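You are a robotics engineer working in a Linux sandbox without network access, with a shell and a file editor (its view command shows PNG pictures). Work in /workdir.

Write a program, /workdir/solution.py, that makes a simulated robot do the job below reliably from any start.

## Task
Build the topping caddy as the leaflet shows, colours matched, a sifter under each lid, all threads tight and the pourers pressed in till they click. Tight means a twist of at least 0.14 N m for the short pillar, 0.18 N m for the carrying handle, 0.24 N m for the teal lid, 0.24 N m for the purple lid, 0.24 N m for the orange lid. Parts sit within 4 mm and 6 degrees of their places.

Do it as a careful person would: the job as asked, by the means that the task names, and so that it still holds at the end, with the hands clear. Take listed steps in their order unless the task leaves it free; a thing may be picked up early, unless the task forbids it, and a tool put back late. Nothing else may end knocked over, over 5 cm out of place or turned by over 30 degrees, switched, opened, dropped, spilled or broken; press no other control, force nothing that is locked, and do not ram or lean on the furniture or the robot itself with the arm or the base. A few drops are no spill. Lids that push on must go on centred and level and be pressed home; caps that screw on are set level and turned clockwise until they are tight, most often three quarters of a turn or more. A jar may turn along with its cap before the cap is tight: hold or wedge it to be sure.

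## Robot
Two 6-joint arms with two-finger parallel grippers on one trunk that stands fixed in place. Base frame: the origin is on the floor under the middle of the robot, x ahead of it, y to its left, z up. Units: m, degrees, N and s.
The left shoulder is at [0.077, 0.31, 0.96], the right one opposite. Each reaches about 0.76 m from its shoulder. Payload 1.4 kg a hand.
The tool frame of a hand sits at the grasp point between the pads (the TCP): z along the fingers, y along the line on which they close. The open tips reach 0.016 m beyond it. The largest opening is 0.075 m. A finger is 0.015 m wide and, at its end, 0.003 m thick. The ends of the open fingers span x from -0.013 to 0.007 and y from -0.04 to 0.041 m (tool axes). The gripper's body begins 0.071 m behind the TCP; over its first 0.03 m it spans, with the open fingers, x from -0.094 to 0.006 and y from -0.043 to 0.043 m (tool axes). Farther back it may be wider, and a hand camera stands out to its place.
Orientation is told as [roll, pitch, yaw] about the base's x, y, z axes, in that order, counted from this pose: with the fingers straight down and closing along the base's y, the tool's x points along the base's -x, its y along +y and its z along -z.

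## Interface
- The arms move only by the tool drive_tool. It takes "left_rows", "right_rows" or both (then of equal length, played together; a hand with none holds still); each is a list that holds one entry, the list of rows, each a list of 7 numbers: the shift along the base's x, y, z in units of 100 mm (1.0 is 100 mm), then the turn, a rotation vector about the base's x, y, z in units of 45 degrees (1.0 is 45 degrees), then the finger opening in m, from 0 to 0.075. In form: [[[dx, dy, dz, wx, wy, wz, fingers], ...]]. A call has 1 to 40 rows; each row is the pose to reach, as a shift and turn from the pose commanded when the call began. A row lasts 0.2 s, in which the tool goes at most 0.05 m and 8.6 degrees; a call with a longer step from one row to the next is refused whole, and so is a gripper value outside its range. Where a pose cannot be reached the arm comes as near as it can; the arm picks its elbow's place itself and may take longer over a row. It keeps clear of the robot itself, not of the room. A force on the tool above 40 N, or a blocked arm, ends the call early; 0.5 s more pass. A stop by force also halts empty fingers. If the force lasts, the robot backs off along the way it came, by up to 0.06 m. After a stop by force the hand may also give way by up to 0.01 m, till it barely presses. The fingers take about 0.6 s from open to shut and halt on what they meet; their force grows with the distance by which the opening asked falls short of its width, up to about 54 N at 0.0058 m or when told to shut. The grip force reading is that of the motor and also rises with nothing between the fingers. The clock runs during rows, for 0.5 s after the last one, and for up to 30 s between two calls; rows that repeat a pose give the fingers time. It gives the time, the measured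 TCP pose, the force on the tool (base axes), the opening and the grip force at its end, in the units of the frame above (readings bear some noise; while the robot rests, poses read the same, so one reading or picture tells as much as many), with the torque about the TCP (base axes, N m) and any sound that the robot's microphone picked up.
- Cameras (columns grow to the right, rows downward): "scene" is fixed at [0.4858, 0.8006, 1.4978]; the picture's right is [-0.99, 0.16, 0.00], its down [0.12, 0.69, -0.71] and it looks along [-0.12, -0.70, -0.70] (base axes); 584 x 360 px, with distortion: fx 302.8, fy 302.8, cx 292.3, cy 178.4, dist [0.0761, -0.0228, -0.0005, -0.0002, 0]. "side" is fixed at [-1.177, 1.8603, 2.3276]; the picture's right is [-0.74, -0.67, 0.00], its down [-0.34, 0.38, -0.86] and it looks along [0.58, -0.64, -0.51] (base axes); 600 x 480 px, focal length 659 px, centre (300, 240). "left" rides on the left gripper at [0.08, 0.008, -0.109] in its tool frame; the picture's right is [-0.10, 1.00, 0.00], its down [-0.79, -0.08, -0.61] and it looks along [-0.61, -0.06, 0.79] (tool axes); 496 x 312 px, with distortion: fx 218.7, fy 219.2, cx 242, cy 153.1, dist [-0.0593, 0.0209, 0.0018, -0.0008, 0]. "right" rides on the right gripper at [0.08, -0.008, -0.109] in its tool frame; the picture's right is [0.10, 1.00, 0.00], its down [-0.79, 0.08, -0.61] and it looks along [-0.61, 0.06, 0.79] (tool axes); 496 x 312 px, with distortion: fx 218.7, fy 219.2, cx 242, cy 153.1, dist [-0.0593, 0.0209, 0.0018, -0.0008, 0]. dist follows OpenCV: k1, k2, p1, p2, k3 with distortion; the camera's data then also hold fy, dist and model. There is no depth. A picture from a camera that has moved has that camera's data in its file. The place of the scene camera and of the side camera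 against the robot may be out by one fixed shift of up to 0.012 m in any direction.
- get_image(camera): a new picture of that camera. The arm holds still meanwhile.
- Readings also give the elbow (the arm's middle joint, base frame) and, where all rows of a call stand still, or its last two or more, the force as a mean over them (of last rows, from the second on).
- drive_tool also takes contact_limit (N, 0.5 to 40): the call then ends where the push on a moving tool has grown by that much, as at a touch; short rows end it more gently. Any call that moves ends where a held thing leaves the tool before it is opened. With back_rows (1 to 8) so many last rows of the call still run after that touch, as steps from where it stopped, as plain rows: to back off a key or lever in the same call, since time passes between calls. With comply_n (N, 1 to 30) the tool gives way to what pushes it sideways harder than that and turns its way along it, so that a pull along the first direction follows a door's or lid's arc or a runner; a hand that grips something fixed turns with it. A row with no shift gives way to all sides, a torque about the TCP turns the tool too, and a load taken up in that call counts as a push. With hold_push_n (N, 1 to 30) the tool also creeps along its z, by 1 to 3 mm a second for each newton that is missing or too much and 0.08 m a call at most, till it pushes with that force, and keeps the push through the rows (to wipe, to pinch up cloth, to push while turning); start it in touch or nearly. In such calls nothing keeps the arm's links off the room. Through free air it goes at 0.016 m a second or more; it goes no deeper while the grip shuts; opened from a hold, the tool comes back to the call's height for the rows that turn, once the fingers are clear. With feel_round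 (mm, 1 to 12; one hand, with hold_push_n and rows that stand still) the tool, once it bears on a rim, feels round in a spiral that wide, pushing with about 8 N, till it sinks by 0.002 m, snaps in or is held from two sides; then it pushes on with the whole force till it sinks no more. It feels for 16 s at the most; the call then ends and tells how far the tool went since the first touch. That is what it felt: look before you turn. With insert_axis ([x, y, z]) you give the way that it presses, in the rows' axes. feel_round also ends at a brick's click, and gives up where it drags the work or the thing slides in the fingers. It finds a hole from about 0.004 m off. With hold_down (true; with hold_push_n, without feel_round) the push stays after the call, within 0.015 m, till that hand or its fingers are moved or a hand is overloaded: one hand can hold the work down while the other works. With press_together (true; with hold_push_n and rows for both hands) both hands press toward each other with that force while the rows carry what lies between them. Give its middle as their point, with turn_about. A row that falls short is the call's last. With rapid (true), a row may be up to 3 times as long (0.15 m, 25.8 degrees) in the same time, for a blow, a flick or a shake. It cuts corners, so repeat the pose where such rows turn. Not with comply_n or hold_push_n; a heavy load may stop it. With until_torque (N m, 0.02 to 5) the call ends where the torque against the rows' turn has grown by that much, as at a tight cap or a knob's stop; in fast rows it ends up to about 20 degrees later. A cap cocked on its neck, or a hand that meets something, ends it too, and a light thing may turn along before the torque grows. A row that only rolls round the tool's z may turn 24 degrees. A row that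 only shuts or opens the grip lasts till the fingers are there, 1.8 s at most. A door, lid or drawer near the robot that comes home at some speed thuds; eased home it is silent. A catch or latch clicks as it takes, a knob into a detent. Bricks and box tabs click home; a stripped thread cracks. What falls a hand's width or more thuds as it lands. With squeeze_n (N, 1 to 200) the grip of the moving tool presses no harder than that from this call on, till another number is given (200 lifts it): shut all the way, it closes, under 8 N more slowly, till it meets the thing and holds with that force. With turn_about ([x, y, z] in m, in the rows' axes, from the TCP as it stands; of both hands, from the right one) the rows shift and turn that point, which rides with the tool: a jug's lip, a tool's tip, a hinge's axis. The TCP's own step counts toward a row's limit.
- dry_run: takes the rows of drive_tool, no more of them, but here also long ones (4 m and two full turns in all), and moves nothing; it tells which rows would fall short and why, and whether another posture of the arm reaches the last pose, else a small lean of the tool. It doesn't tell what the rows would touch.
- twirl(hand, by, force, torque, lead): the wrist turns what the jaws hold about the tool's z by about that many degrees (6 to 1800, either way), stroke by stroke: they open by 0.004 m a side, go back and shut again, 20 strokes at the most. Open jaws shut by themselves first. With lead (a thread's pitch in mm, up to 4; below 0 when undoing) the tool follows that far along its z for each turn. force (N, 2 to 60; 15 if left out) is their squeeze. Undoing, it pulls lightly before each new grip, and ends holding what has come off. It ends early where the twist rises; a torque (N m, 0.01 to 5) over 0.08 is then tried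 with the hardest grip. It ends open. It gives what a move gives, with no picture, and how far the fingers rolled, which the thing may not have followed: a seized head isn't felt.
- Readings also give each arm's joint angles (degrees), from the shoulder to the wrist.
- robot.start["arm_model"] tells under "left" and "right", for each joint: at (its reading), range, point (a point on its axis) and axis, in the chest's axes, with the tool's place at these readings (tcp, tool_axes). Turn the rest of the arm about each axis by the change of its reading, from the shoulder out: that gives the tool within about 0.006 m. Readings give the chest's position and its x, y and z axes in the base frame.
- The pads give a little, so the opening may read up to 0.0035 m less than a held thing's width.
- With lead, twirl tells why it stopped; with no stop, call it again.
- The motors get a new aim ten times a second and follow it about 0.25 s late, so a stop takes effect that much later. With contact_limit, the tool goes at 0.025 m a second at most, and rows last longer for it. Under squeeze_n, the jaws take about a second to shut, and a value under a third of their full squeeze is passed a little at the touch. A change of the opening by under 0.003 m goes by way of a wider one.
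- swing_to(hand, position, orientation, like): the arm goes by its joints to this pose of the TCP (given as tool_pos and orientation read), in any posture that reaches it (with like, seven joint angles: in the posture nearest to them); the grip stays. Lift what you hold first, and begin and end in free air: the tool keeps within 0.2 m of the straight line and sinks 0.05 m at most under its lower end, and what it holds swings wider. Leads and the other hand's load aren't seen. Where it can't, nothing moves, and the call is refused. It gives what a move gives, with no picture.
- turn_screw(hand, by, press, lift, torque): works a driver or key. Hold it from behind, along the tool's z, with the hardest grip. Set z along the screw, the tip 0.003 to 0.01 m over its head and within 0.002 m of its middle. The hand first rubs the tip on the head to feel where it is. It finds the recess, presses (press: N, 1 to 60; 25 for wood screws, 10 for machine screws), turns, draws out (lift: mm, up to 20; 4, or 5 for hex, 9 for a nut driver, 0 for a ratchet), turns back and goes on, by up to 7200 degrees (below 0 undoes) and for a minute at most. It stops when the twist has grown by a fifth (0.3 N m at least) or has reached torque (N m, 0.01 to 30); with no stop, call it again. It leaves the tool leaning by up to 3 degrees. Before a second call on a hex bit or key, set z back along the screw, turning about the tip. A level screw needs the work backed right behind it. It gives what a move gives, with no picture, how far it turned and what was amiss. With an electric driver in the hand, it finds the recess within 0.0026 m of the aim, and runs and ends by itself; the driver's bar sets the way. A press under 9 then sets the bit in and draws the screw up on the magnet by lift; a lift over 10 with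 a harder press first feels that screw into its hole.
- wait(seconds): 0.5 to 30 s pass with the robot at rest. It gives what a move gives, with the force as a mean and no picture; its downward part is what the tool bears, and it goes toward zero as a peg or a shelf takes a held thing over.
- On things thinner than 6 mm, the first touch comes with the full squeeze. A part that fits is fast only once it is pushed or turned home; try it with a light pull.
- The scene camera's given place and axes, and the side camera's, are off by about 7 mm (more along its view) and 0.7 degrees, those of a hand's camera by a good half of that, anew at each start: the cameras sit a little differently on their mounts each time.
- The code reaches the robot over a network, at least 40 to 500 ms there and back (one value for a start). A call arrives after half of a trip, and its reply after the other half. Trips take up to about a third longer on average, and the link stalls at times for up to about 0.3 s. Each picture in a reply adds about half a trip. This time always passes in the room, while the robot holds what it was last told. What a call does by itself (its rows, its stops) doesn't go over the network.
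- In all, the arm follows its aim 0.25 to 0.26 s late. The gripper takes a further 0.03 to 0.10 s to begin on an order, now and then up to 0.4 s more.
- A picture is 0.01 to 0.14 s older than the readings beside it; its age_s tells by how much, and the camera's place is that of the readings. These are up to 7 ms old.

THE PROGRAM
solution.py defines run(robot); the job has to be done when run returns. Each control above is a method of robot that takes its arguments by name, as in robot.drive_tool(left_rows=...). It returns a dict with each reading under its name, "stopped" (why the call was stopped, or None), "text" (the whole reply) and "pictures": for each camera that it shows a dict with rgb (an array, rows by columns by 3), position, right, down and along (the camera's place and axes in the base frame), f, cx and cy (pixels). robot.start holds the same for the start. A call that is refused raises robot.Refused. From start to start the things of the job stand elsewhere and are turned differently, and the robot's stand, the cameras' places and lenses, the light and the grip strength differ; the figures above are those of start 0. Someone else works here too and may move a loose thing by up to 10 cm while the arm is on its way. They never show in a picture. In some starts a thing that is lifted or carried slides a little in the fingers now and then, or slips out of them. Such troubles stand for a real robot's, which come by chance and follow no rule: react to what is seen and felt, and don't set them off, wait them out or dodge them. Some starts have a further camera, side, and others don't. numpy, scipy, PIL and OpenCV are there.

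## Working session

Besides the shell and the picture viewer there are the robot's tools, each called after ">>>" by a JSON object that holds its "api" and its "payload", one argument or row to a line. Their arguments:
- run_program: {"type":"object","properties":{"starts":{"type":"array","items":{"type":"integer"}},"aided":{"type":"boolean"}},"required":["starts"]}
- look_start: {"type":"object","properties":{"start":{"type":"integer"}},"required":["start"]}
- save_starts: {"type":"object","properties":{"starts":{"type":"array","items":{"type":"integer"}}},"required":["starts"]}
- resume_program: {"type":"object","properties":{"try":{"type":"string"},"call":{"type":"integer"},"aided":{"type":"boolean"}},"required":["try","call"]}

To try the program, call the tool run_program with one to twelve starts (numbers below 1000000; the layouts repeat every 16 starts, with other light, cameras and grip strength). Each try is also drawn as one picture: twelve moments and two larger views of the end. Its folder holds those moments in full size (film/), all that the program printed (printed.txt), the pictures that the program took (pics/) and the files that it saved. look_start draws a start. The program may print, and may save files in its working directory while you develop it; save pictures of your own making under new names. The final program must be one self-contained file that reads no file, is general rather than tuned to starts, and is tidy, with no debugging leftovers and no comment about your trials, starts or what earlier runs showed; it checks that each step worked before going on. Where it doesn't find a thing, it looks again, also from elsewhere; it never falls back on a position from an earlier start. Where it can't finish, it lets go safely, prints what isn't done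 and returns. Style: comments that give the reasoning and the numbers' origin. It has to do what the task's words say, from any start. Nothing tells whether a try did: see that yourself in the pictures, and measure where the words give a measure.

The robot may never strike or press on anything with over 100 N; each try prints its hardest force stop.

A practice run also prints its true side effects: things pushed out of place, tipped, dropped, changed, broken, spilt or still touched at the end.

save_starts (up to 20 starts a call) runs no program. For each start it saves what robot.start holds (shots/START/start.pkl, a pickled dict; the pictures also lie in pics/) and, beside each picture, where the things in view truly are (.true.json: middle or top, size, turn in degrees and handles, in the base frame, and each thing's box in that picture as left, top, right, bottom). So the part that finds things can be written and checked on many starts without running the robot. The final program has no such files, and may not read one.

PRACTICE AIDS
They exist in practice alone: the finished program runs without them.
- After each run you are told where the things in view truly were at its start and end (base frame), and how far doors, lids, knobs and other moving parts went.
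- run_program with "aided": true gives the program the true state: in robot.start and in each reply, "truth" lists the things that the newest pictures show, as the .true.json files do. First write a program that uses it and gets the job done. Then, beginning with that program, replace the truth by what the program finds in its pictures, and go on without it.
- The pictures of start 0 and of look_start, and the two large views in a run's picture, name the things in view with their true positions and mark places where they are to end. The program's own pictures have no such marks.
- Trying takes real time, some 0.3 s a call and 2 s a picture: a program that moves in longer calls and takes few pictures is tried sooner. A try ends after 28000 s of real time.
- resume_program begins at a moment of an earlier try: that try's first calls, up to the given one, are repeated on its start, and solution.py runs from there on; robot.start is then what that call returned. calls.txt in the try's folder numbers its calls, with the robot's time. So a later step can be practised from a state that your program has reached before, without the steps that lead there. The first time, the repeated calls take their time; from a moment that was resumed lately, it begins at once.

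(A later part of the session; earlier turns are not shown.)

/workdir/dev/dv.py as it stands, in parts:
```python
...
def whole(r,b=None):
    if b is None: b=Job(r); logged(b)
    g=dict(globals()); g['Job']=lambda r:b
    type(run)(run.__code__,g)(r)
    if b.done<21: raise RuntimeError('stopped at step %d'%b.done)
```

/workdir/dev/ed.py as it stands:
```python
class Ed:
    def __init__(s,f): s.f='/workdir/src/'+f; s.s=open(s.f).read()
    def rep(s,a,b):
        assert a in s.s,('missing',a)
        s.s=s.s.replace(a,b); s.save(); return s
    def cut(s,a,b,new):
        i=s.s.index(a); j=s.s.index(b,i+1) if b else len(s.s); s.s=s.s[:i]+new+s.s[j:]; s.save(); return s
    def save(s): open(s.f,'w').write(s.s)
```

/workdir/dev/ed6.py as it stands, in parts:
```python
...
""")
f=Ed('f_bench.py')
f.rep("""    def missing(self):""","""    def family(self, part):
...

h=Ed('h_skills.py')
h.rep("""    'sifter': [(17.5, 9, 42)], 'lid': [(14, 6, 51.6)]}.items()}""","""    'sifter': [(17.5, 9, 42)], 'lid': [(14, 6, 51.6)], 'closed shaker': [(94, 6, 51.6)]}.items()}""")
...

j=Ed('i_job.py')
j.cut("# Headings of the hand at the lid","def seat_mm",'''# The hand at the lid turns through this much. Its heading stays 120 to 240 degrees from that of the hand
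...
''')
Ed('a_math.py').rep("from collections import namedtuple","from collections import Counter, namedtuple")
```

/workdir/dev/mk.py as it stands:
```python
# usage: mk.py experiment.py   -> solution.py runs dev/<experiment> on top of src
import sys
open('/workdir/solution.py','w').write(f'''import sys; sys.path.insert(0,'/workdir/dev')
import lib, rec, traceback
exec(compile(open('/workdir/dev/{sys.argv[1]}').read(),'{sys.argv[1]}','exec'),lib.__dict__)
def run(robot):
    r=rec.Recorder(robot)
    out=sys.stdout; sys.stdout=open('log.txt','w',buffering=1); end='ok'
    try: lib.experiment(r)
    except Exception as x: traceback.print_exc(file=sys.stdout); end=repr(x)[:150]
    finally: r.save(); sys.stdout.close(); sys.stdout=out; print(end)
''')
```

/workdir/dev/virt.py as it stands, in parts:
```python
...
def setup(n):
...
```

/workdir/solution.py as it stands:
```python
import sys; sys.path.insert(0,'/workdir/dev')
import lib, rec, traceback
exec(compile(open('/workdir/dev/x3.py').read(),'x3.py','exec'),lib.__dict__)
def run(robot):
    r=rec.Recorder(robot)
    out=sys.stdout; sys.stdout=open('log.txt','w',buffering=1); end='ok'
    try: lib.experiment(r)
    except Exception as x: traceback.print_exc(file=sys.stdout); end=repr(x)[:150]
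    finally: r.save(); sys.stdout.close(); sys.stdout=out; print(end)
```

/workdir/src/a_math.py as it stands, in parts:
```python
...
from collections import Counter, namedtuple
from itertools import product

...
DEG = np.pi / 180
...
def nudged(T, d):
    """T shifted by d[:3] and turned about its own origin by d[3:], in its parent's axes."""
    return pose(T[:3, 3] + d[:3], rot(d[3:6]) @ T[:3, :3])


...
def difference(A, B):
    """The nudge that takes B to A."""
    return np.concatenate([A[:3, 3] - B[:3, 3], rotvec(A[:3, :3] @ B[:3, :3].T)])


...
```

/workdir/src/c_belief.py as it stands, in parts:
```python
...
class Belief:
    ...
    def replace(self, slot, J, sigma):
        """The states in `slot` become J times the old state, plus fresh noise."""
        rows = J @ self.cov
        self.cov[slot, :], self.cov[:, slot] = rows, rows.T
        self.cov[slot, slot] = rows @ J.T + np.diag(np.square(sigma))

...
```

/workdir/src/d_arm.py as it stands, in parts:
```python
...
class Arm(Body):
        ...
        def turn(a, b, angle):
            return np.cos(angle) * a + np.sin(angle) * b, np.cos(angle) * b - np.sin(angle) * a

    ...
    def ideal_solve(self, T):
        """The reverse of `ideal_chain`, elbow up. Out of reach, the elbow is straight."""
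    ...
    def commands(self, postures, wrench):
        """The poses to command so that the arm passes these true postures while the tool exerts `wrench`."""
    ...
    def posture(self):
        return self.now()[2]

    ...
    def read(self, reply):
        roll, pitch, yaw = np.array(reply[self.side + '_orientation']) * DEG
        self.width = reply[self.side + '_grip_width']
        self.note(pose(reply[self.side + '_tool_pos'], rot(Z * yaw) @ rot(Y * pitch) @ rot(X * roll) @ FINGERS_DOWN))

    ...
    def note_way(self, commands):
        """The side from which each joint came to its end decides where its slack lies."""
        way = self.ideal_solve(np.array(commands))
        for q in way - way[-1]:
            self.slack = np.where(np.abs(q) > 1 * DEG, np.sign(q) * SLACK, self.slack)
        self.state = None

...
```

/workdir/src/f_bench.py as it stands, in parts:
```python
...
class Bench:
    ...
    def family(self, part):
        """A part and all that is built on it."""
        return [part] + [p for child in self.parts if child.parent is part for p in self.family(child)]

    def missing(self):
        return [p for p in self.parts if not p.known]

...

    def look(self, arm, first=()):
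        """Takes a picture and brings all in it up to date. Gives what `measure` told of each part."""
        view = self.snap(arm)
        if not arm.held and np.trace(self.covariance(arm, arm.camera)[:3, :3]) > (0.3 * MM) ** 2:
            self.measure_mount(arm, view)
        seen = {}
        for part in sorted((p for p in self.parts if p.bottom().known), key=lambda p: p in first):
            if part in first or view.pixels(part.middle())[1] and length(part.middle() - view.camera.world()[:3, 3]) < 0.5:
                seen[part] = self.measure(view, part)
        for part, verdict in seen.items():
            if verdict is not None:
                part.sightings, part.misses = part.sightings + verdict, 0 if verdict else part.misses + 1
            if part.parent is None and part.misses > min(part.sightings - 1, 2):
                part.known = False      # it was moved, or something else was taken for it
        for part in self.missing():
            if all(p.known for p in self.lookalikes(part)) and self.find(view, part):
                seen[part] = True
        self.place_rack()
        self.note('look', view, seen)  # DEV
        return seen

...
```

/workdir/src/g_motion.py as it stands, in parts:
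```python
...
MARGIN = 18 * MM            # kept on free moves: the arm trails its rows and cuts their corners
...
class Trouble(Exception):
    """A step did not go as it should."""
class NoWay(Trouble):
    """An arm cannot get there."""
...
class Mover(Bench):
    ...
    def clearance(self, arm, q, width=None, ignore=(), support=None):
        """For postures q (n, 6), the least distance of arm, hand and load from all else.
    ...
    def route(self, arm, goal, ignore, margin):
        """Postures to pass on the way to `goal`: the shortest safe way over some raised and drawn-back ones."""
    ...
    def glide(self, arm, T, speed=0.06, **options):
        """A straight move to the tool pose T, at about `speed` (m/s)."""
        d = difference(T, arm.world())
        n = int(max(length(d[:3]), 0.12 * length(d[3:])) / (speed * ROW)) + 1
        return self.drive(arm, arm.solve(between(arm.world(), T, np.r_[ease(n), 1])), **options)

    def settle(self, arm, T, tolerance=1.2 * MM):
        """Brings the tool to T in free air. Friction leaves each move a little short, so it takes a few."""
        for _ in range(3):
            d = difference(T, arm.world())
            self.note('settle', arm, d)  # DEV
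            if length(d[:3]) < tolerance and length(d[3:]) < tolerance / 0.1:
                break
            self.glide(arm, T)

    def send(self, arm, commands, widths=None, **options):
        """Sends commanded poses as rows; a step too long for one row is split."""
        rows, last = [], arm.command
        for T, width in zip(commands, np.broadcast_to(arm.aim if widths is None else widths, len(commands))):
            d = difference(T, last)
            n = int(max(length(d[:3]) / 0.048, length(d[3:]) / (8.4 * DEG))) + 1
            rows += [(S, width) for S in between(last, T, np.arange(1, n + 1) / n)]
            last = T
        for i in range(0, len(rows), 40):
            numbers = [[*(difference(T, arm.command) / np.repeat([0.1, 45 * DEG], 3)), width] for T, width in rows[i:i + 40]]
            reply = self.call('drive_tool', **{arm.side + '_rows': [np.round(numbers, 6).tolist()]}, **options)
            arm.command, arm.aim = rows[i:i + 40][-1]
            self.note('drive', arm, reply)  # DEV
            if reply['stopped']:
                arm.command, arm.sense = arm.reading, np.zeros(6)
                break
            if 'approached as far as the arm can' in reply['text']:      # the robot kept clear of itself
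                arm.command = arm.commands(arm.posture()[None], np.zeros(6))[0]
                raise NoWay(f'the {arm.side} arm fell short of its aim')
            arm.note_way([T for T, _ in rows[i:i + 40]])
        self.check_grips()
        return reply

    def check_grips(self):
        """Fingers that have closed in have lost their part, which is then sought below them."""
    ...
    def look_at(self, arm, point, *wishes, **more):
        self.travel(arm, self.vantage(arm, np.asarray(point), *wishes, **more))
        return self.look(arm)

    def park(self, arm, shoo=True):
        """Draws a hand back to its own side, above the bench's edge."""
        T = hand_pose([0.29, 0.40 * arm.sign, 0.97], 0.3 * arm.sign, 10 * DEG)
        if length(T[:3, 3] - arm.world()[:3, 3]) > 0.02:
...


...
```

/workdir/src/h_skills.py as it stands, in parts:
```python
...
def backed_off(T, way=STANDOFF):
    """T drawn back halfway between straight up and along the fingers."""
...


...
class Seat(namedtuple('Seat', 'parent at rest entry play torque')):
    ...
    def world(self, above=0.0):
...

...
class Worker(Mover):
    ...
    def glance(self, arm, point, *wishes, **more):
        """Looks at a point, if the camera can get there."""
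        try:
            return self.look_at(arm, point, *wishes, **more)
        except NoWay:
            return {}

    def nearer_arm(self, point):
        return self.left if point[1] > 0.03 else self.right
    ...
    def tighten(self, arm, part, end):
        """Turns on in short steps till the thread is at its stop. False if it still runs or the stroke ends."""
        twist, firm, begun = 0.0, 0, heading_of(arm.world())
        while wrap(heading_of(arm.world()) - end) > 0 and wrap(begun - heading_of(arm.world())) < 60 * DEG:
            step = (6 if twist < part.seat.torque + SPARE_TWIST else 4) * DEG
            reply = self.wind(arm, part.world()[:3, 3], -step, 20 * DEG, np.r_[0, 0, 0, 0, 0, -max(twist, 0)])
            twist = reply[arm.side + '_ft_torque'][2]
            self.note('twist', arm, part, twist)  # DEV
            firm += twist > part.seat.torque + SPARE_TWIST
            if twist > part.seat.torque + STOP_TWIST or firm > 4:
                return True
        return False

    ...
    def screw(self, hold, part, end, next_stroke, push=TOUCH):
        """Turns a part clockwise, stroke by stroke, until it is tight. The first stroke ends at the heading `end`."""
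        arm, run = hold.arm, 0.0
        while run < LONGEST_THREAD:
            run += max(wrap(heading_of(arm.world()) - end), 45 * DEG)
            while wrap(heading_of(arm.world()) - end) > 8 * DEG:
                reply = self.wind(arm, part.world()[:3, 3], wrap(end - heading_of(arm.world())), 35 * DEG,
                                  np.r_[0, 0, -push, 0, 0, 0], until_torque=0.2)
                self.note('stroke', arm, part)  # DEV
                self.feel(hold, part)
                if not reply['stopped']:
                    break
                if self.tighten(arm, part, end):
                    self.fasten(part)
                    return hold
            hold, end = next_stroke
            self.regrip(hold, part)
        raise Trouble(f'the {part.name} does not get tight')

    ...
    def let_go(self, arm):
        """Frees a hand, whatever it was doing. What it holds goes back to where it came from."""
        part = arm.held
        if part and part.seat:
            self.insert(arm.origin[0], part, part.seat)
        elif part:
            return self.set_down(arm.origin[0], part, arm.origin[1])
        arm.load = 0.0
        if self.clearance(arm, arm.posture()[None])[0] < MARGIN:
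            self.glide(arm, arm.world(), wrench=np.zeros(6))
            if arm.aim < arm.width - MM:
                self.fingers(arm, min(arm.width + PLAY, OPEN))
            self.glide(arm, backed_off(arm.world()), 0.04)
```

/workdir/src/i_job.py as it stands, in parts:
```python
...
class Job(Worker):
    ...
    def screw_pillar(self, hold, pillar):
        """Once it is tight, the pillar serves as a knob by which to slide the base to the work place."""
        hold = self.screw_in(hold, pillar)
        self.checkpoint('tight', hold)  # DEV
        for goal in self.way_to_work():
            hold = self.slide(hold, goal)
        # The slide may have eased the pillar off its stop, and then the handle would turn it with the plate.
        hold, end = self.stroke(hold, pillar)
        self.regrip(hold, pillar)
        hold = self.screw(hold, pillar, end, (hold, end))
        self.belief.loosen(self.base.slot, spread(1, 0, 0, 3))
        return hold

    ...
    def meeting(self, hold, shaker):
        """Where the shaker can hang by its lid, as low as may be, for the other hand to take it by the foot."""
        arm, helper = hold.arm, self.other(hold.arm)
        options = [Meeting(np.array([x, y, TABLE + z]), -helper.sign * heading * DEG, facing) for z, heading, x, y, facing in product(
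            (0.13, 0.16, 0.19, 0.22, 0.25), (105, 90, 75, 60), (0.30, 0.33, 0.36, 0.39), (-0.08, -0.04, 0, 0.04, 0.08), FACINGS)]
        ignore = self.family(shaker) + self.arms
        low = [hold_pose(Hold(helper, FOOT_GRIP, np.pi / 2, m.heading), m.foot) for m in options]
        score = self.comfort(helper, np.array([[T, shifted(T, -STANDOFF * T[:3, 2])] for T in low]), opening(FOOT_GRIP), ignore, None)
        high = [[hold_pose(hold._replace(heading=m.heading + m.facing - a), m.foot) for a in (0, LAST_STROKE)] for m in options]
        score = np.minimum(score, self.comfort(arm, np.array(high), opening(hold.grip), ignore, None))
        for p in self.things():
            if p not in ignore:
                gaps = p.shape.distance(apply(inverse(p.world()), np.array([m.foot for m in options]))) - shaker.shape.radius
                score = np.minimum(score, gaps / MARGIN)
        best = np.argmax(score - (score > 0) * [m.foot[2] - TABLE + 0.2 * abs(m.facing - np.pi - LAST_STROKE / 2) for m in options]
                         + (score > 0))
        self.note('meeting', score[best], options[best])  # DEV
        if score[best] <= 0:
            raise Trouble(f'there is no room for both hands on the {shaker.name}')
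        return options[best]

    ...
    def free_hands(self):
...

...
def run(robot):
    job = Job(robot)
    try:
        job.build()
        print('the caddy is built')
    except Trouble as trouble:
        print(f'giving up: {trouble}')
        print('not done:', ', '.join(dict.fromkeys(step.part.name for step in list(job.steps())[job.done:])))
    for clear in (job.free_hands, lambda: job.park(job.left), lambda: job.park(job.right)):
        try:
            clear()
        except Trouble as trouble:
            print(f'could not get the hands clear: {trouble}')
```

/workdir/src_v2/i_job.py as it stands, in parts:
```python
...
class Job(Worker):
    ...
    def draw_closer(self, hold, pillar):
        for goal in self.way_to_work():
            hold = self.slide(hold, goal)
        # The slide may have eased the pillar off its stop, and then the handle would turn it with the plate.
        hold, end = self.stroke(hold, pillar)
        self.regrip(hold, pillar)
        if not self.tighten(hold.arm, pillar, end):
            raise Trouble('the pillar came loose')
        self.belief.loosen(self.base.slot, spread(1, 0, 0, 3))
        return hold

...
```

```bash
cd /workdir/dev; cat > ed7.py <<'E'
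from ed import Ed
j=Ed('i_job.py')
j.rep("(0.30, 0.33, 0.36, 0.39)","(0.33, 0.36, 0.39)")
j.rep("""        hold = self.screw(hold, pillar, end, (hold, end))
""","""        if not self.tighten(hold.arm, pillar, end):
            raise Trouble('the pillar came loose')
""")
h=Ed('h_skills.py')
h.rep("""            self.glide(arm, backed_off(arm.world()), 0.04)
""","""            with suppress(NoWay):
                self.glide(arm, backed_off(arm.world()), 0.04)
""")
h.rep("""        try:
            return self.look_at(arm, point, *wishes, **more)
        except NoWay:
            return {}
""","""        with suppress(NoWay):
            return self.look_at(arm, point, *wishes, **more)
        return {}
""")
Ed('a_math.py').rep("from itertools import product","from contextlib import suppress\nfrom itertools import product")
f=Ed('f_bench.py')
f.rep('''    def look(self, arm, first=()):
        """Takes a picture and brings all in it up to date. Gives what `measure` told of each part."""''','''    def look(self, arm, chief=()):
        """Takes a picture and brings all in it up to date. Gives what `measure` told of each part.
        The `chief` parts come last, when the others have told where the camera is."""''')
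f.rep("p in first)","p in chief)").rep("if part in first or","if part in chief or")
f.rep("""            if verdict is not None:
                part.sightings""","""            verdict = any(seen.get(p) for p in self.family(part)) or verdict
            if verdict is not None:
                part.sightings""")
E
PYTHONPATH=. python3 ed7.py
cat > mock.py <<'E'
# logic test without the simulator: an ideal robot and eyes that always agree
from virt import *
import random,traceback
class Refused(Exception): pass
class Mock(Job):
    calls=0; turnt=0; pfail=0
    def call(self,control,**k):
        self.calls+=1; side=[s for s in('left','right') if s+'_rows' in k][0]; arm=getattr(self,side); rows=np.array(k[side+'_rows'][0])
        assert len(rows)<=40 and 0<=rows[:,6].min() and rows[:,6].max()<=.075
        d=np.diff(rows[:,:6],axis=0,prepend=np.zeros((1,6))); assert np.linalg.norm(d[:,:3],axis=1).max()<.5 and np.linalg.norm(d[:,3:],axis=1).max()*45<8.6
        T=nudged(arm.command,rows[-1,:6]*np.repeat([.1,45*DEG],3)); q=arm.ideal_solve(T)
        if (q<arm.limits[:,0]).any() or (q>arm.limits[:,1]).any(): print('LIMIT',side,(q/DEG).round())
        arm.note(T); arm.width=max(rows[-1,6],getattr(arm,'on',0) if rows[-1,6]==0 else 0)
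        stop=None
        if 'until_torque' in k:
            self.turnt+=1
            if self.turnt%3==0: stop='torque'
        self.snaps+=1
        return {'stopped':stop,'text':'',side+'_ft_torque':[0,0,.6]}
    def grasp(self,hold,part):
        hold.arm.on=hold.grip.width
        if random.random()<self.pfail/3: hold.arm.on=0
        super().grasp(hold,part)
    def look(self,arm,chief=()):
        self.calls+=1; self.belief.cov*=.5; self.belief.cov+=1e-12*np.eye(len(self.belief.cov))
        for p in self.missing(): p.known=True; p.sightings=2
        v=random.random()>self.pfail
        return {p:v for p in self.parts}
    def lower(self,*a): return super().lower(*a) and random.random()>self.pfail*3
    def note(self,what,*a):
        if what=='done': print(self.done,a[0].name,self.calls,end='; ',flush=True)
for n in map(int,sys.argv[2:]):
    random.seed(n); b=setup(n); b.__class__=Mock; b.pfail=float(sys.argv[1]); b.robot.Refused=Refused; b.belief.cov*=0.01
    t=time.time()
    try: whole(None,b)
    except Exception: traceback.print_exc()
    print('%.0fs'%(time.time()-t))
E
(timeout 550 python3 mock.py 0.1 2 5 > /tmp/v1.txt 2>&1 &) ; timeout 500 python3 mock.py 0 1; sleep 100; cat /tmp/v1.txt
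```

```text
1 pillar 71; 2 plate 93; the handle does not get tight; trying again
LIMIT left [ 32.  47.  40.  89.  60. -79.]
3 handle 231; 4 red cruet 252; 5 green cruet 272; 6 yellow cruet 292; 7 red pourer 311; 8 green pourer 330; 9 yellow pourer 349; 10 purple shaker 367; 11 orange shaker 385; 12 teal shaker 403; 13 sifter 1 421; 14 sifter 2 438; 15 sifter 3 455; 16 purple lid 510; the purple lid does not get tight; trying again
the purple lid does not get tight; trying again
17 purple shaker 1139; 18 orange lid 1184; the orange lid does not get tight; trying again
the orange lid does not get tight; trying again
the orange lid does not get tight; trying again
the orange lid does not get tight; trying again
giving up: the orange lid does not get tight
not done: orange shaker, teal lid, teal shaker
could not get the hands clear: no safe way for the right arm
61s
1 pillar 76; 2 plate 98; the fingers closed to 0 mm on the handle; trying again
LIMIT right [ 58.  56.  33.  90. 142.  88.]
3 handle 146; 4 red cruet 166; 5 green cruet 187; 6 yellow cruet 207; 7 red pourer 226; 8 green pourer 242; 9 yellow pourer 261; 10 purple shaker 282; 11 orange shaker 303; the teal shaker is not where it was; trying again
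12 teal shaker 360; 13 sifter 1 377; the sifter 2 is not where it was; trying again
the sifter 2 does not go in; trying again
14 sifter 2 474; 15 sifter 3 492; the fingers closed to 0 mm on the purple lid; trying again
16 purple lid 589; Traceback (most recent call last):
  File "/workdir/dev/mock.py", line 35, in <module>
    try: whole(None,b)
         ~~~~~^^^^^^^^
  File "dv.py", line 138, in whole
    type(run)(run.__code__,g)(r)
    ~~~~~~~~~~~~~~~~~~~~~~~~~^^^
  File "/workdir/src/i_job.py", line 326, in run
    job.build()
    ~~~~~~~~~^^
  File "/workdir/src/i_job.py", line 306, in build
    self.recover()
    ~~~~~~~~~~~~^^
  File "/workdir/src/i_job.py", line 287, in recover
    self.free_hands()
    ~~~~~~~~~~~~~~~^^
  File "/workdir/src/i_job.py", line 283, in free_hands
    self.let_go(arm)
    ~~~~~~~~~~~^^^^^
  File "/workdir/src/h_skills.py", line 409, in let_go
    self.insert(arm.origin[0], part, part.seat)
    ~~~~~~~~~~~^^^^^^^^^^^^^^^^^^^^^^^^^^^^^^^^
  File "/workdir/src/h_skills.py", line 270, in insert
    self.travel(arm, self.tool_for(part, seat.world(seat.entry + HOVER), hold.heading))
    ~~~~~~~~~~~^^^^^^^^^^^^^^^^^^^^^^^^^^^^^^^^^^^^^^^^^^^^^^^^^^^^^^^^^^^^^^^^^^^^^^^^
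  File "/workdir/src/g_motion.py", line 208, in travel
    reply = self.drive(arm, postures + postures[-1:])
  File "/workdir/src/g_motion.py", line 134, in drive
    reply = self.send(arm, arm.commands(np.asarray(postures), np.zeros(6) if wrench is None else wrench), widths, **options)
  File "/workdir/src/g_motion.py", line 166, in send
    reply = self.call('drive_tool', **{arm.side + '_rows': [np.round(numbers, 6).tolist()]}, **options)
  File "/workdir/dev/mock.py", line 10, in call
    d=np.diff(rows[:,:6],axis=0,prepend=np.zeros((1,6))); assert np.linalg.norm(d[:,:3],axis=1).max()<.5 and np.linalg.norm(d[:,3:],axis=1).max()*45<8.6
                                                                 ^^^^^^^^^^^^^^^^^^^^^^^^^^^^^^^^^^^^^^^^^^^^^^^^^^^^^^^^^^^^^^^^^^^^^^^^^^^^^^^^^^^^^^^
AssertionError
Traceback (most recent call last):
  File "/workdir/dev/mock.py", line 35, in <module>
    try: whole(None,b)
         ~~~~~^^^^^^^^
  File "dv.py", line 139, in whole
    if b.done<21: raise RuntimeError('stopped at step %d'%b.done)
                  ^^^^^^^^^^^^^^^^^^^^^^^^^^^^^^^^^^^^^^^^^^^^^^^
RuntimeError: stopped at step 0
the fingers closed to 0 mm on the purple lid; trying again
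the fingers closed to 0 mm on the purple lid; trying again
the fingers closed to 0 mm on the purple shaker; trying again
the fingers closed to 0 mm on the purple lid; trying again
51s
the fingers closed to 0 mm on the pillar; trying again
the fingers closed to 0 mm on the pillar; trying again
the base did not follow the hand; trying again
the fingers closed to 0 mm on the pillar; trying again
giving up: the base did not follow the hand
not done: pillar, plate, handle, red cruet, green cruet, yellow cruet, red pourer, green pourer, yellow pourer, purple shaker, orange shaker, teal shaker, sifter 1, sifter 2, sifter 3, purple lid, orange lid, teal lid
6sTraceback (most recent call last):
  File "/workdir/dev/mock.py", line 35, in <module>
    try: whole(None,b)
         ~~~~~^^^^^^^^
  File "dv.py", line 139, in whole
    if b.done<21: raise RuntimeError('stopped at step %d'%b.done)
                  ^^^^^^^^^^^^^^^^^^^^^^^^^^^^^^^^^^^^^^^^^^^^^^^
RuntimeError: stopped at step 18
```

```bash
cd /workdir/dev; cat > ed8.py <<'E'
from ed import Ed
g=Ed('g_motion.py')
g.cut("        for i in range(0, len(rows), 40):","        self.check_grips()",'''        while rows:
            steps = np.array([difference(T, arm.command) for T, _ in rows[:40]])
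            # Far round, the rotation vectors of two rows may differ by more than a row may turn.
            n = 1 + int(np.cumprod(np.linalg.norm(np.diff(steps[:, 3:], axis=0), axis=1) < 8.55 * DEG).sum())
            (poses, widths), rows = zip(*rows[:n]), rows[n:]
            numbers = np.c_[steps[:n] / np.repeat([0.1, 45 * DEG], 3), widths]
            reply = self.call('drive_tool', **{arm.side + '_rows': [numbers.round(6).tolist()]}, **options)
            arm.command, arm.aim = poses[-1], widths[-1]
            self.note('drive', arm, reply)  # DEV
            if reply['stopped']:
                arm.command, arm.sense = arm.reading, np.zeros(6)
                break
            if 'approached as far as the arm can' in reply['text']:      # the robot kept clear of itself
                arm.command = arm.commands(arm.posture()[None], np.zeros(6))[0]
                raise NoWay(f'the {arm.side} arm fell short of its aim')
            arm.note_way(poses)
''')
E
PYTHONPATH=. python3 ed8.py
python3 - <<'E'
s=open('/workdir/dev/mock.py').read()
s=s.replace("""        T=nudged(arm.command,rows[-1,:6]""","""        stop=None
        if 'until_torque' in k:
            self.turnt+=1
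            if self.turnt%3==0: stop='torque'; rows=rows[:2]
        T=nudged(arm.command,rows[-1,:6]""").replace("""        stop=None
        if 'until_torque' in k:
            self.turnt+=1
            if self.turnt%3==0: stop='torque'
        self.snaps""","        self.snaps").replace("random.random()<self.pfail/3","random.random()<self.pfail/(2 if part.shape.kind=='shaker' else 10)")
s=s.replace("    def note(self","""    def route(self,arm,goal,ignore,margin):
        w=super().route(arm,goal,ignore,margin)
        if not w and margin<MARGIN: print('NOWAY',arm.side,self.clearance(arm,np.array([arm.posture(),goal])),arm.world()[:3,3],[f.name for f in traceback.extract_stack()[-7:-1]])
        return w
    def note(self""")
open('/workdir/dev/mock.py','w').write(s)
E
(timeout 550 python3 mock.py 0.1 2 5 6 > /tmp/v1.txt 2>&1 &) ; timeout 500 python3 mock.py 0.05 1 3 4; sleep 20; cat /tmp/v1.txt
```

```text
the base did not follow the hand; trying again
the fingers closed to 0 mm on the pillar; trying again
the base did not follow the hand; trying again
1 pillar 131; 2 plate 156; 3 handle 193; 4 red cruet 213; the green cruet is not where it was; trying again
5 green cruet 241; 6 yellow cruet 261; 7 red pourer 286; 8 green pourer 305; 9 yellow pourer 324; 10 purple shaker 344; 11 orange shaker 362; 12 teal shaker 380; 13 sifter 1 398; 14 sifter 2 417; 15 sifter 3 435; 16 purple lid 490; 17 purple shaker 548; 18 orange lid 593; 19 orange shaker 635; 20 teal lid 679; the fingers closed to 0 mm on the teal shaker; trying again
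21 teal shaker 765; the caddy is built
47s
the base did not follow the hand; trying again
1 pillar 135; 2 plate 158; 3 handle 193; 4 red cruet 213; 5 green cruet 233; 6 yellow cruet 253; 7 red pourer 272; 8 green pourer 301; 9 yellow pourer 330; 10 purple shaker 356; 11 orange shaker 377; 12 teal shaker 395; 13 sifter 1 415; 14 sifter 2 433; 15 sifter 3 450; 16 purple lid 505; 17 purple shaker 550; 18 orange lid 606; 19 orange shaker 654; 20 teal lid 698; 21 teal shaker 743; the caddy is built
36s
1 pillar 83; 2 plate 105; 3 handle 142; 4 red cruet 162; 5 green cruet 200; 6 yellow cruet 220; 7 red pourer 236; 8 green pourer 255; 9 yellow pourer 274; 10 purple shaker 295; the orange shaker is not where it was; trying again
11 orange shaker 326; 12 teal shaker 360; 13 sifter 1 387; 14 sifter 2 428; 15 sifter 3 456; 16 purple lid 511; 17 purple shaker 556; 18 orange lid 601; 19 orange shaker 646; the fingers closed to 0 mm on the teal lid; trying again
the teal lid is not where it was; trying again
20 teal lid 737; 21 teal shaker 786; the caddy is built
43s
1 pillar 76; 2 plate 98; 3 handle 135; 4 red cruet 153; 5 green cruet 174; 6 yellow cruet 194; 7 red pourer 213; 8 green pourer 229; 9 yellow pourer 248; 10 purple shaker 269; 11 orange shaker 290; 12 teal shaker 321; 13 sifter 1 368; the sifter 2 is not where it was; trying again
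the sifter 2 does not go in; trying again
14 sifter 2 465; 15 sifter 3 483; 16 purple lid 549; the purple shaker is not where it was; trying again
the purple shaker is not where it was; trying again
17 purple shaker 607; 18 orange lid 680; 19 orange shaker 729; 20 teal lid 778; 21 teal shaker 820; the caddy is built
53s
the base did not follow the hand; trying again
the base did not follow the hand; trying again
1 pillar 166; 2 plate 201; the fingers closed to 0 mm on the handle; trying again
3 handle 265; 4 red cruet 286; 5 green cruet 307; the yellow cruet is not where it was; trying again
the yellow cruet is not where it was; trying again
6 yellow cruet 349; 7 red pourer 365; 8 green pourer 384; 9 yellow pourer 403; the purple shaker is not where it was; trying again
the purple shaker is not where it was; trying again
10 purple shaker 441; 11 orange shaker 462; 12 teal shaker 480; 13 sifter 1 507; 14 sifter 2 526; 15 sifter 3 544; 16 purple lid 600; the fingers closed to 0 mm on the purple shaker; trying again
17 purple shaker 655; 18 orange lid 699; 19 orange shaker 740; 20 teal lid 789; the teal shaker is not where it was; trying again
the fingers closed to 0 mm on the teal shaker; trying again
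NOWAY left [-0.013  0.04 ] [ 0.316 -0.029  0.947] ['free_hands', 'let_go', 'insert', 'line_up', 'park', 'travel']
no safe way for the left arm; trying again
21 teal shaker 883; the caddy is built
57s
1 pillar 83; the plate is not on its seat; trying again
2 plate 142; 3 handle 179; the red cruet is not where it was; trying again
4 red cruet 248; 5 green cruet 269; 6 yellow cruet 289; 7 red pourer 305; 8 green pourer 324; 9 yellow pourer 353; the fingers closed to 0 mm on the purple shaker; trying again
10 purple shaker 382; 11 orange shaker 402; 12 teal shaker 419; 13 sifter 1 436; 14 sifter 2 457; 15 sifter 3 481; 16 purple lid 530; 
```

```bash
cd /workdir/dev; cat > ed9.py <<'E'
from ed import Ed
j=Ed('i_job.py')
j.rep("""            self.let_go(arm)

""","""            self.let_go(arm)
            with suppress(NoWay):
                self.park(arm)

""")
j.cut("    for clear in (job.free_hands",None,"""    for _ in range(3):
        try:
            return job.free_hands()
        except Trouble as trouble:
            print(f'could not get the hands clear: {trouble}')
""")
E
PYTHONPATH=. python3 ed9.py; cat > x3.py <<'E'
def experiment(r):
    whole(r)
E
python3 mk.py x3.py; timeout 200 python3 mock.py 0 1 | tail -2
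```

```text
1 pillar 71; 2 plate 93; 3 handle 130; 4 red cruet 150; 5 green cruet 170; 6 yellow cruet 190; 7 red pourer 206; 8 green pourer 225; 9 yellow pourer 244; 10 purple shaker 262; 11 orange shaker 280; 12 teal shaker 298; 13 sifter 1 316; 14 sifter 2 333; 15 sifter 3 350; 16 purple lid 405; 17 purple shaker 450; 18 orange lid 495; 19 orange shaker 540; 20 teal lid 584; 21 teal shaker 625; the caddy is built
36s
```

>>> {"api": "run_program", "payload": {
  "starts": [33,34,35,36,37,38,39,40],
  "aided": true
}}

```text
start 33: the program ran to its end; ended at 1787 s after 851 calls; force stops 0; side effects: none; picture: runs/034_start33/film.png
truly, at the start (base frame, m): caddy base middle [0.513, 0.073, 0.757], turned -94.0 degrees; guard plate middle [0.595, 0.353, 0.751], turned -102.0 degrees; green cruet middle [0.617, -0.225, 0.807], turned -117.0 degrees; red cruet middle [0.633, -0.35, 0.807], turned -82.0 degrees; yellow cruet middle [0.673, -0.06, 0.807], turned -86.0 degrees; teal shaker middle [0.429, 0.374, 0.784], turned -73.0 degrees; sifter insert middle [0.336, 0.276, 0.749], turned -91.0 degrees; purple shaker middle [0.428, 0.465, 0.784], turned -95.0 degrees; sifter insert middle [0.345, 0.343, 0.749], turned -82.0 degrees; orange shaker middle [0.418, 0.255, 0.784], turned -80.0 degrees; sifter insert middle [0.354, 0.454, 0.749], turned -67.0 degrees; short pillar middle [0.432, -0.108, 0.768], turned -56.0 degrees; carrying handle middle [0.535, -0.32, 0.813], turned -90.0 degrees; green pourer middle [0.535, -0.26, 0.776], turned -90.0 degrees; red pourer middle [0.535, -0.14, 0.776], turned -90.0 degrees; yellow pourer middle [0.535, -0.2, 0.776], turned -90.0 degrees
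truly, at the end (base frame, m): caddy base middle [0.431, -0.008, 0.757], turned -114.0 degrees; guard plate middle [0.431, -0.009, 0.801], turned -114.0 degrees; green cruet middle [0.51, 0.041, 0.819], turned -56.0 degrees; red cruet middle [0.477, -0.03, 0.819], turned 93.0 degrees; yellow cruet middle [0.446, -0.101, 0.819], turned -80.0 degrees; teal shaker middle [0.416, 0.084, 0.796], turned 20.0 degrees; sifter insert middle [0.416, 0.084, 0.841], turned -26.0 degrees; purple shaker middle [0.384, 0.011, 0.796], turned -19.0 degrees; sifter insert middle [0.383, 0.01, 0.841], turned -34.0 degrees; orange shaker middle [0.352, -0.058, 0.796], turned 29.0 degrees; sifter insert middle [0.352, -0.058, 0.841], turned -63.0 degrees; short pillar middle [0.431, -0.008, 0.793], turned -63.0 degrees; carrying handle middle [0.431, -0.008, 0.879], turned -38.0 degrees; green pourer middle [0.51, 0.041, 0.903], turned -26.0 degrees; red pourer middle [0.477, -0.03, 0.903], turned -105.0 degrees; yellow pourer middle [0.446, -0.101, 0.903], turned -74.0 degrees
ok

start 34: the program ran to its end; ended at 506 s after 202 calls; force stops 0; side effects: none; picture: runs/034_start34/film.png
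truly, at the start (base frame, m): caddy base middle [0.498, 0.074, 0.757], turned -106.0 degrees; guard plate middle [0.595, 0.382, 0.751], turned -89.0 degrees; green cruet middle [0.635, -0.225, 0.807], turned -134.0 degrees; red cruet middle [0.733, -0.268, 0.807], turned -112.0 degrees; yellow cruet middle [0.622, -0.125, 0.807], turned -127.0 degrees; teal shaker middle [0.454, 0.342, 0.784], turned -66.0 degrees; sifter insert middle [0.347, 0.252, 0.749], turned -101.0 degrees; purple shaker middle [0.455, 0.497, 0.784], turned -71.0 degrees; sifter insert middle [0.346, 0.35, 0.749], turned -58.0 degrees; orange shaker middle [0.423, 0.265, 0.784], turned -69.0 degrees; sifter insert middle [0.373, 0.464, 0.749], turned -47.0 degrees; short pillar middle [0.331, -0.119, 0.768], turned -54.0 degrees; carrying handle middle [0.535, -0.32, 0.813], turned -90.0 degrees; green pourer middle [0.535, -0.26, 0.776], turned -90.0 degrees; red pourer middle [0.535, -0.14, 0.776], turned -90.0 degrees; yellow pourer middle [0.535, -0.2, 0.776], turned -90.0 degrees
truly, at the end (base frame, m): caddy base middle [0.431, 0.026, 0.757], turned -124.0 degrees; guard plate middle [0.595, 0.382, 0.751], turned -89.0 degrees; green cruet middle [0.635, -0.225, 0.807], turned -134.0 degrees; red cruet middle [0.733, -0.268, 0.807], turned -112.0 degrees; yellow cruet middle [0.622, -0.125, 0.807], turned -127.0 degrees; teal shaker middle [0.454, 0.342, 0.784], turned -66.0 degrees; sifter insert middle [0.347, 0.252, 0.749], turned -101.0 degrees; purple shaker middle [0.455, 0.497, 0.784], turned -71.0 degrees; sifter insert middle [0.346, 0.35, 0.749], turned -58.0 degrees; orange shaker middle [0.423, 0.265, 0.784], turned -69.0 degrees; sifter insert middle [0.373, 0.464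, 0.749], turned -47.0 degrees; short pillar middle [0.431, 0.026, 0.793], turned -15.0 degrees; carrying handle middle [0.535, -0.32, 0.813], turned -90.0 degrees; green pourer middle [0.535, -0.26, 0.776], turned -90.0 degrees; red pourer middle [0.535, -0.14, 0.776], turned -90.0 degrees; yellow pourer middle [0.535, -0.2, 0.776], turned -90.0 degrees
RuntimeError('stopped at step 0')

start 35: the program ran to its end; ended at 1840 s after 749 calls; force stops 0; side effects: none; picture: runs/034_start35/film.png
truly, at the start (base frame, m): caddy base middle [0.544, 0.056, 0.757], turned -96.0 degrees; guard plate middle [0.605, 0.382, 0.751], turned -102.0 degrees; green cruet middle [0.719, -0.193, 0.807], turned -79.0 degrees; red cruet middle [0.686, -0.305, 0.807], turned -125.0 degrees; yellow cruet middle [0.641, -0.134, 0.807], turned -110.0 degrees; teal shaker middle [0.427, 0.346, 0.784], turned -64.0 degrees; sifter insert middle [0.381, 0.177, 0.749], turned -104.0 degrees; purple shaker middle [0.431, 0.43, 0.784], turned -56.0 degrees; sifter insert middle [0.353, 0.35, 0.749], turned -70.0 degrees; orange shaker middle [0.44, 0.252, 0.784], turned -34.0 degrees; sifter insert middle [0.352, 0.443, 0.749], turned -52.0 degrees; short pillar middle [0.363, -0.129, 0.768], turned -117.0 degrees; carrying handle middle [0.535, -0.32, 0.813], turned -90.0 degrees; green pourer middle [0.535, -0.26, 0.776], turned -90.0 degrees; red pourer middle [0.535, -0.14, 0.776], turned -90.0 degrees; yellow pourer middle [0.535, -0.2, 0.776], turned -90.0 degrees
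truly, at the end (base frame, m): caddy base middle [0.426, 0.008, 0.757], turned -104.0 degrees; guard plate middle [0.426, 0.009, 0.801], turned -104.0 degrees; green cruet middle [0.494, 0.071, 0.819], turned 41.0 degrees; red cruet middle [0.475, -0.003, 0.819], turned 15.0 degrees; yellow cruet middle [0.456, -0.081, 0.819], turned -97.0 degrees; teal shaker middle [0.396, 0.096, 0.796], turned -10.0 degrees; sifter insert middle [0.376, 0.019, 0.841], turned 27.0 degrees; purple shaker middle [0.376, 0.02, 0.796], turned 50.0 degrees; sifter insert middle [0.355, -0.055, 0.841], turned -76.0 degrees; orange shaker middle [0.355, -0.055, 0.796], turned 28.0 degrees; sifter insert middle [0.395, 0.096, 0.841], turned -54.0 degrees; short pillar middle [0.426, 0.008, 0.793], turned -54.0 degrees; carrying handle middle [0.426, 0.008, 0.879], turned -36.0 degrees; green pourer middle [0.494, 0.071, 0.903], turned -55.0 degrees; red pourer middle [0.475, -0.003, 0.903], turned -88.0 degrees; yellow pourer middle [0.456, -0.081, 0.903], turned -72.0 degrees
ok

start 36: the program ran to its end; ended at 1830 s after 884 calls; force stops 0; side effects: none; picture: runs/034_start36/film.png
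truly, at the start (base frame, m): caddy base middle [0.478, 0.076, 0.757], turned -89.0 degrees; guard plate middle [0.604, 0.366, 0.751], turned -95.0 degrees; green cruet middle [0.628, -0.234, 0.807], turned -107.0 degrees; red cruet middle [0.746, -0.199, 0.807], turned -98.0 degrees; yellow cruet middle [0.67, -0.054, 0.807], turned -109.0 degrees; teal shaker middle [0.443, 0.371, 0.784], turned -62.0 degrees; sifter insert middle [0.341, 0.209, 0.749], turned -100.0 degrees; purple shaker middle [0.431, 0.472, 0.784], turned -62.0 degrees; sifter insert middle [0.359, 0.339, 0.749], turned -62.0 degrees; orange shaker middle [0.428, 0.249, 0.784], turned -69.0 degrees; sifter insert middle [0.343, 0.42, 0.749], turned -61.0 degrees; short pillar middle [0.371, -0.129, 0.768], turned -57.0 degrees; carrying handle middle [0.535, -0.32, 0.813], turned -90.0 degrees; green pourer middle [0.535, -0.26, 0.776], turned -90.0 degrees; red pourer middle [0.535, -0.14, 0.776], turned -90.0 degrees; yellow pourer middle [0.535, -0.2, 0.776], turned -90.0 degrees
truly, at the end (base frame, m): caddy base middle [0.426, -0.01, 0.757], turned -106.0 degrees; guard plate middle [0.426, -0.01, 0.801], turned -106.0 degrees; green cruet middle [0.495, 0.051, 0.819], turned -29.0 degrees; red cruet middle [0.474, -0.025, 0.819], turned 10.0 degrees; yellow cruet middle [0.454, -0.1, 0.819], turned -103.0 degrees; teal shaker middle [0.396, 0.078, 0.796], turned 76.0 degrees; sifter insert middle [0.376, 0.003, 0.841], turned 69.0 degrees; purple shaker middle [0.376, 0.003, 0.796], turned 92.0 degrees; sifter insert middle [0.355, -0.071, 0.841], turned -19.0 degrees; orange shaker middle [0.354, -0.071, 0.796], turned 54.0 degrees; sifter insert middle [0.396, 0.078, 0.841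], turned -14.0 degrees; short pillar middle [0.426, -0.01, 0.793], turned -2.0 degrees; carrying handle middle [0.426, -0.01, 0.879], turned -56.0 degrees; green pourer middle [0.495, 0.051, 0.903], turned -55.0 degrees; red pourer middle [0.474, -0.025, 0.903], turned -105.0 degrees; yellow pourer middle [0.454, -0.1, 0.903], turned -74.0 degrees
ok

start 37: the program ran to its end; ended at 543 s after 283 calls; force stops 0; side effects: none; picture: runs/034_start37/film.png
truly, at the start (base frame, m): caddy base middle [0.552, 0.108, 0.757], turned -94.0 degrees; guard plate middle [0.593, 0.453, 0.751], turned -83.0 degrees; green cruet middle [0.61, -0.173, 0.807], turned -95.0 degrees; red cruet middle [0.675, -0.268, 0.807], turned -104.0 degrees; yellow cruet middle [0.637, -0.089, 0.807], turned -102.0 degrees; teal shaker middle [0.446, 0.388, 0.784], turned -85.0 degrees; sifter insert middle [0.465, 0.282, 0.749], turned -90.0 degrees; purple shaker middle [0.44, 0.507, 0.784], turned -57.0 degrees; sifter insert middle [0.404, 0.317, 0.749], turned -91.0 degrees; orange shaker middle [0.397, 0.214, 0.784], turned -86.0 degrees; sifter insert middle [0.351, 0.468, 0.749], turned -32.0 degrees; short pillar middle [0.475, -0.064, 0.768], turned -82.0 degrees; carrying handle middle [0.535, -0.27, 0.813], turned -90.0 degrees; green pourer middle [0.535, -0.21, 0.776], turned -90.0 degrees; red pourer middle [0.535, -0.09, 0.776], turned -90.0 degrees; yellow pourer middle [0.535, -0.15, 0.776], turned -90.0 degrees
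truly, at the end (base frame, m): caddy base middle [0.415, 0.015, 0.757], turned -119.0 degrees; guard plate middle [0.593, 0.453, 0.751], turned -83.0 degrees; green cruet middle [0.61, -0.173, 0.807], turned -95.0 degrees; red cruet middle [0.675, -0.268, 0.807], turned -104.0 degrees; yellow cruet middle [0.637, -0.089, 0.807], turned -102.0 degrees; teal shaker middle [0.446, 0.388, 0.784], turned -85.0 degrees; sifter insert middle [0.465, 0.282, 0.749], turned -90.0 degrees; purple shaker middle [0.44, 0.507, 0.784], turned -57.0 degrees; sifter insert middle [0.404, 0.317, 0.749], turned -91.0 degrees; orange shaker middle [0.397, 0.214, 0.784], turned -86.0 degrees; sifter insert middle [0.351, 0.468, 0.749], turned -32.0 degrees; short pillar middle [0.415, 0.015, 0.793], turned 31.0 degrees; carrying handle middle [0.535, -0.27, 0.813], turned -90.0 degrees; green pourer middle [0.535, -0.21, 0.776], turned -90.0 degrees; red pourer middle [0.535, -0.09, 0.776], turned -90.0 degrees; yellow pourer middle [0.535, -0.15, 0.776], turned -90.0 degrees
RuntimeError('stopped at step 0')

start 38: the program ran to its end; ended at 2238 s after 923 calls; force stops 0; side effects: none; picture: runs/034_start38/film.png
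truly, at the start (base frame, m): caddy base middle [0.509, 0.08, 0.757], turned -94.0 degrees; guard plate middle [0.615, 0.353, 0.751], turned -100.0 degrees; green cruet middle [0.634, -0.236, 0.807], turned -87.0 degrees; red cruet middle [0.604, -0.367, 0.807], turned -145.0 degrees; yellow cruet middle [0.66, -0.137, 0.807], turned -86.0 degrees; teal shaker middle [0.438, 0.367, 0.784], turned -47.0 degrees; sifter insert middle [0.376, 0.258, 0.749], turned -102.0 degrees; purple shaker middle [0.43, 0.476, 0.784], turned -67.0 degrees; sifter insert middle [0.344, 0.335, 0.749], turned -65.0 degrees; orange shaker middle [0.452, 0.271, 0.784], turned -61.0 degrees; sifter insert middle [0.345, 0.464, 0.749], turned -60.0 degrees; short pillar middle [0.421, -0.101, 0.768], turned -58.0 degrees; carrying handle middle [0.535, -0.32, 0.813], turned -90.0 degrees; green pourer middle [0.535, -0.26, 0.776], turned -90.0 degrees; red pourer middle [0.535, -0.14, 0.776], turned -90.0 degrees; yellow pourer middle [0.535, -0.2, 0.776], turned -90.0 degrees
truly, at the end (base frame, m): caddy base middle [0.417, -0.009, 0.757], turned -104.0 degrees; guard plate middle [0.418, -0.009, 0.801], turned -104.0 degrees; green cruet middle [0.486, 0.054, 0.819], turned -58.0 degrees; red cruet middle [0.468, -0.022, 0.819], turned 27.0 degrees; yellow cruet middle [0.449, -0.098, 0.819], turned -74.0 degrees; teal shaker middle [0.386, 0.078, 0.796], turned 50.0 degrees; sifter insert middle [0.386, 0.078, 0.841], turned -19.0 degrees; purple shaker middle [0.367, 0.004, 0.796], turned 18.0 degrees; sifter insert middle [0.368, 0.004, 0.841], turned -31.0 degrees; orange shaker middle [0.35, -0.073, 0.796], turned 52.0 degrees; sifter insert middle [0.35, -0.073, 0.841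], turned -83.0 degrees; short pillar middle [0.417, -0.009, 0.793], turned 4.0 degrees; carrying handle middle [0.417, -0.009, 0.879], turned -34.0 degrees; green pourer middle [0.486, 0.054, 0.903], turned -59.0 degrees; red pourer middle [0.468, -0.022, 0.903], turned -102.0 degrees; yellow pourer middle [0.449, -0.098, 0.903], turned -74.0 degrees
ok

start 39: the program ran to its end; ended at 2539 s after 1167 calls; force stops 0; side effects: none; picture: runs/034_start39/film.png
truly, at the start (base frame, m): caddy base middle [0.544, 0.068, 0.757], turned -107.0 degrees; guard plate middle [0.624, 0.365, 0.751], turned -88.0 degrees; green cruet middle [0.617, -0.211, 0.807], turned -108.0 degrees; red cruet middle [0.632, -0.334, 0.807], turned -95.0 degrees; yellow cruet middle [0.647, -0.129, 0.807], turned -108.0 degrees; teal shaker middle [0.458, 0.353, 0.784], turned -95.0 degrees; sifter insert middle [0.349, 0.22, 0.749], turned -73.0 degrees; purple shaker middle [0.463, 0.426, 0.784], turned -75.0 degrees; sifter insert middle [0.345, 0.304, 0.749], turned -67.0 degrees; orange shaker middle [0.438, 0.278, 0.784], turned -52.0 degrees; sifter insert middle [0.37, 0.443, 0.749], turned -28.0 degrees; short pillar middle [0.366, -0.156, 0.768], turned -59.0 degrees; carrying handle middle [0.535, -0.32, 0.813], turned -90.0 degrees; green pourer middle [0.535, -0.26, 0.776], turned -90.0 degrees; red pourer middle [0.535, -0.14, 0.776], turned -90.0 degrees; yellow pourer middle [0.535, -0.2, 0.776], turned -90.0 degrees
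truly, at the end (base frame, m): caddy base middle [0.419, 0.011, 0.757], turned -106.0 degrees; guard plate middle [0.419, 0.012, 0.801], turned -106.0 degrees; green cruet middle [0.49, 0.07, 0.819], turned -32.0 degrees; red cruet middle [0.467, -0.003, 0.819], turned 79.0 degrees; yellow cruet middle [0.446, -0.079, 0.819], turned -96.0 degrees; teal shaker middle [0.391, 0.1, 0.796], turned -49.0 degrees; sifter insert middle [0.347, -0.05, 0.841], turned -108.0 degrees; purple shaker middle [0.368, 0.026, 0.796], turned 55.0 degrees; sifter insert middle [0.392, 0.099, 0.841], turned -98.0 degrees; orange shaker middle [0.346, -0.05, 0.796], turned -57.0 degrees; sifter insert middle [0.368, 0.026, 0.841], turned 55.0 degrees; short pillar middle [0.419, 0.011, 0.793], turned -3.0 degrees; carrying handle middle [0.419, 0.011, 0.879], turned -37.0 degrees; green pourer middle [0.49, 0.07, 0.903], turned -10.0 degrees; red pourer middle [0.467, -0.003, 0.903], turned -95.0 degrees; yellow pourer middle [0.446, -0.079, 0.903], turned -72.0 degrees
RuntimeError('stopped at step 16')

start 40: the program ran to its end; ended at 170 s after 78 calls; force stops 0; side effects: cd post is still touched; picture: runs/034_start40/film.png
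truly, at the start (base frame, m): caddy base middle [0.494, 0.07, 0.757], turned -110.0 degrees; guard plate middle [0.578, 0.355, 0.751], turned -87.0 degrees; green cruet middle [0.684, -0.219, 0.807], turned -134.0 degrees; red cruet middle [0.649, -0.297, 0.807], turned -107.0 degrees; yellow cruet middle [0.645, -0.127, 0.807], turned -106.0 degrees; teal shaker middle [0.446, 0.375, 0.784], turned -90.0 degrees; sifter insert middle [0.345, 0.254, 0.749], turned -99.0 degrees; purple shaker middle [0.43, 0.45, 0.784], turned -70.0 degrees; sifter insert middle [0.349, 0.324, 0.749], turned -47.0 degrees; orange shaker middle [0.435, 0.286, 0.784], turned -73.0 degrees; sifter insert middle [0.353, 0.436, 0.749], turned -33.0 degrees; short pillar middle [0.436, -0.101, 0.768], turned -96.0 degrees; carrying handle middle [0.535, -0.32, 0.813], turned -90.0 degrees; green pourer middle [0.535, -0.26, 0.776], turned -90.0 degrees; red pourer middle [0.535, -0.14, 0.776], turned -90.0 degrees; yellow pourer middle [0.535, -0.2, 0.776], turned -90.0 degrees
truly, at the end (base frame, m): caddy base middle [0.486, 0.075, 0.757], turned -110.0 degrees; guard plate middle [0.578, 0.355, 0.751], turned -87.0 degrees; green cruet middle [0.684, -0.219, 0.807], turned -134.0 degrees; red cruet middle [0.649, -0.297, 0.807], turned -107.0 degrees; yellow cruet middle [0.645, -0.127, 0.807], turned -106.0 degrees; teal shaker middle [0.446, 0.375, 0.784], turned -90.0 degrees; sifter insert middle [0.345, 0.254, 0.749], turned -99.0 degrees; purple shaker middle [0.43, 0.45, 0.784], turned -70.0 degrees; sifter insert middle [0.349, 0.324, 0.749], turned -47.0 degrees; orange shaker middle [0.435, 0.286, 0.784], turned -73.0 degrees; sifter insert middle [0.353, 0.436,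 0.749], turned -33.0 degrees; short pillar middle [0.494, 0.07, 0.796], turned -90.0 degrees; carrying handle middle [0.535, -0.32, 0.813], turned -90.0 degrees; green pourer middle [0.535, -0.26, 0.776], turned -90.0 degrees; red pourer middle [0.535, -0.14, 0.776], turned -90.0 degrees; yellow pourer middle [0.535, -0.2, 0.776], turned -90.0 degrees
RuntimeError('stopped at step 0')
```

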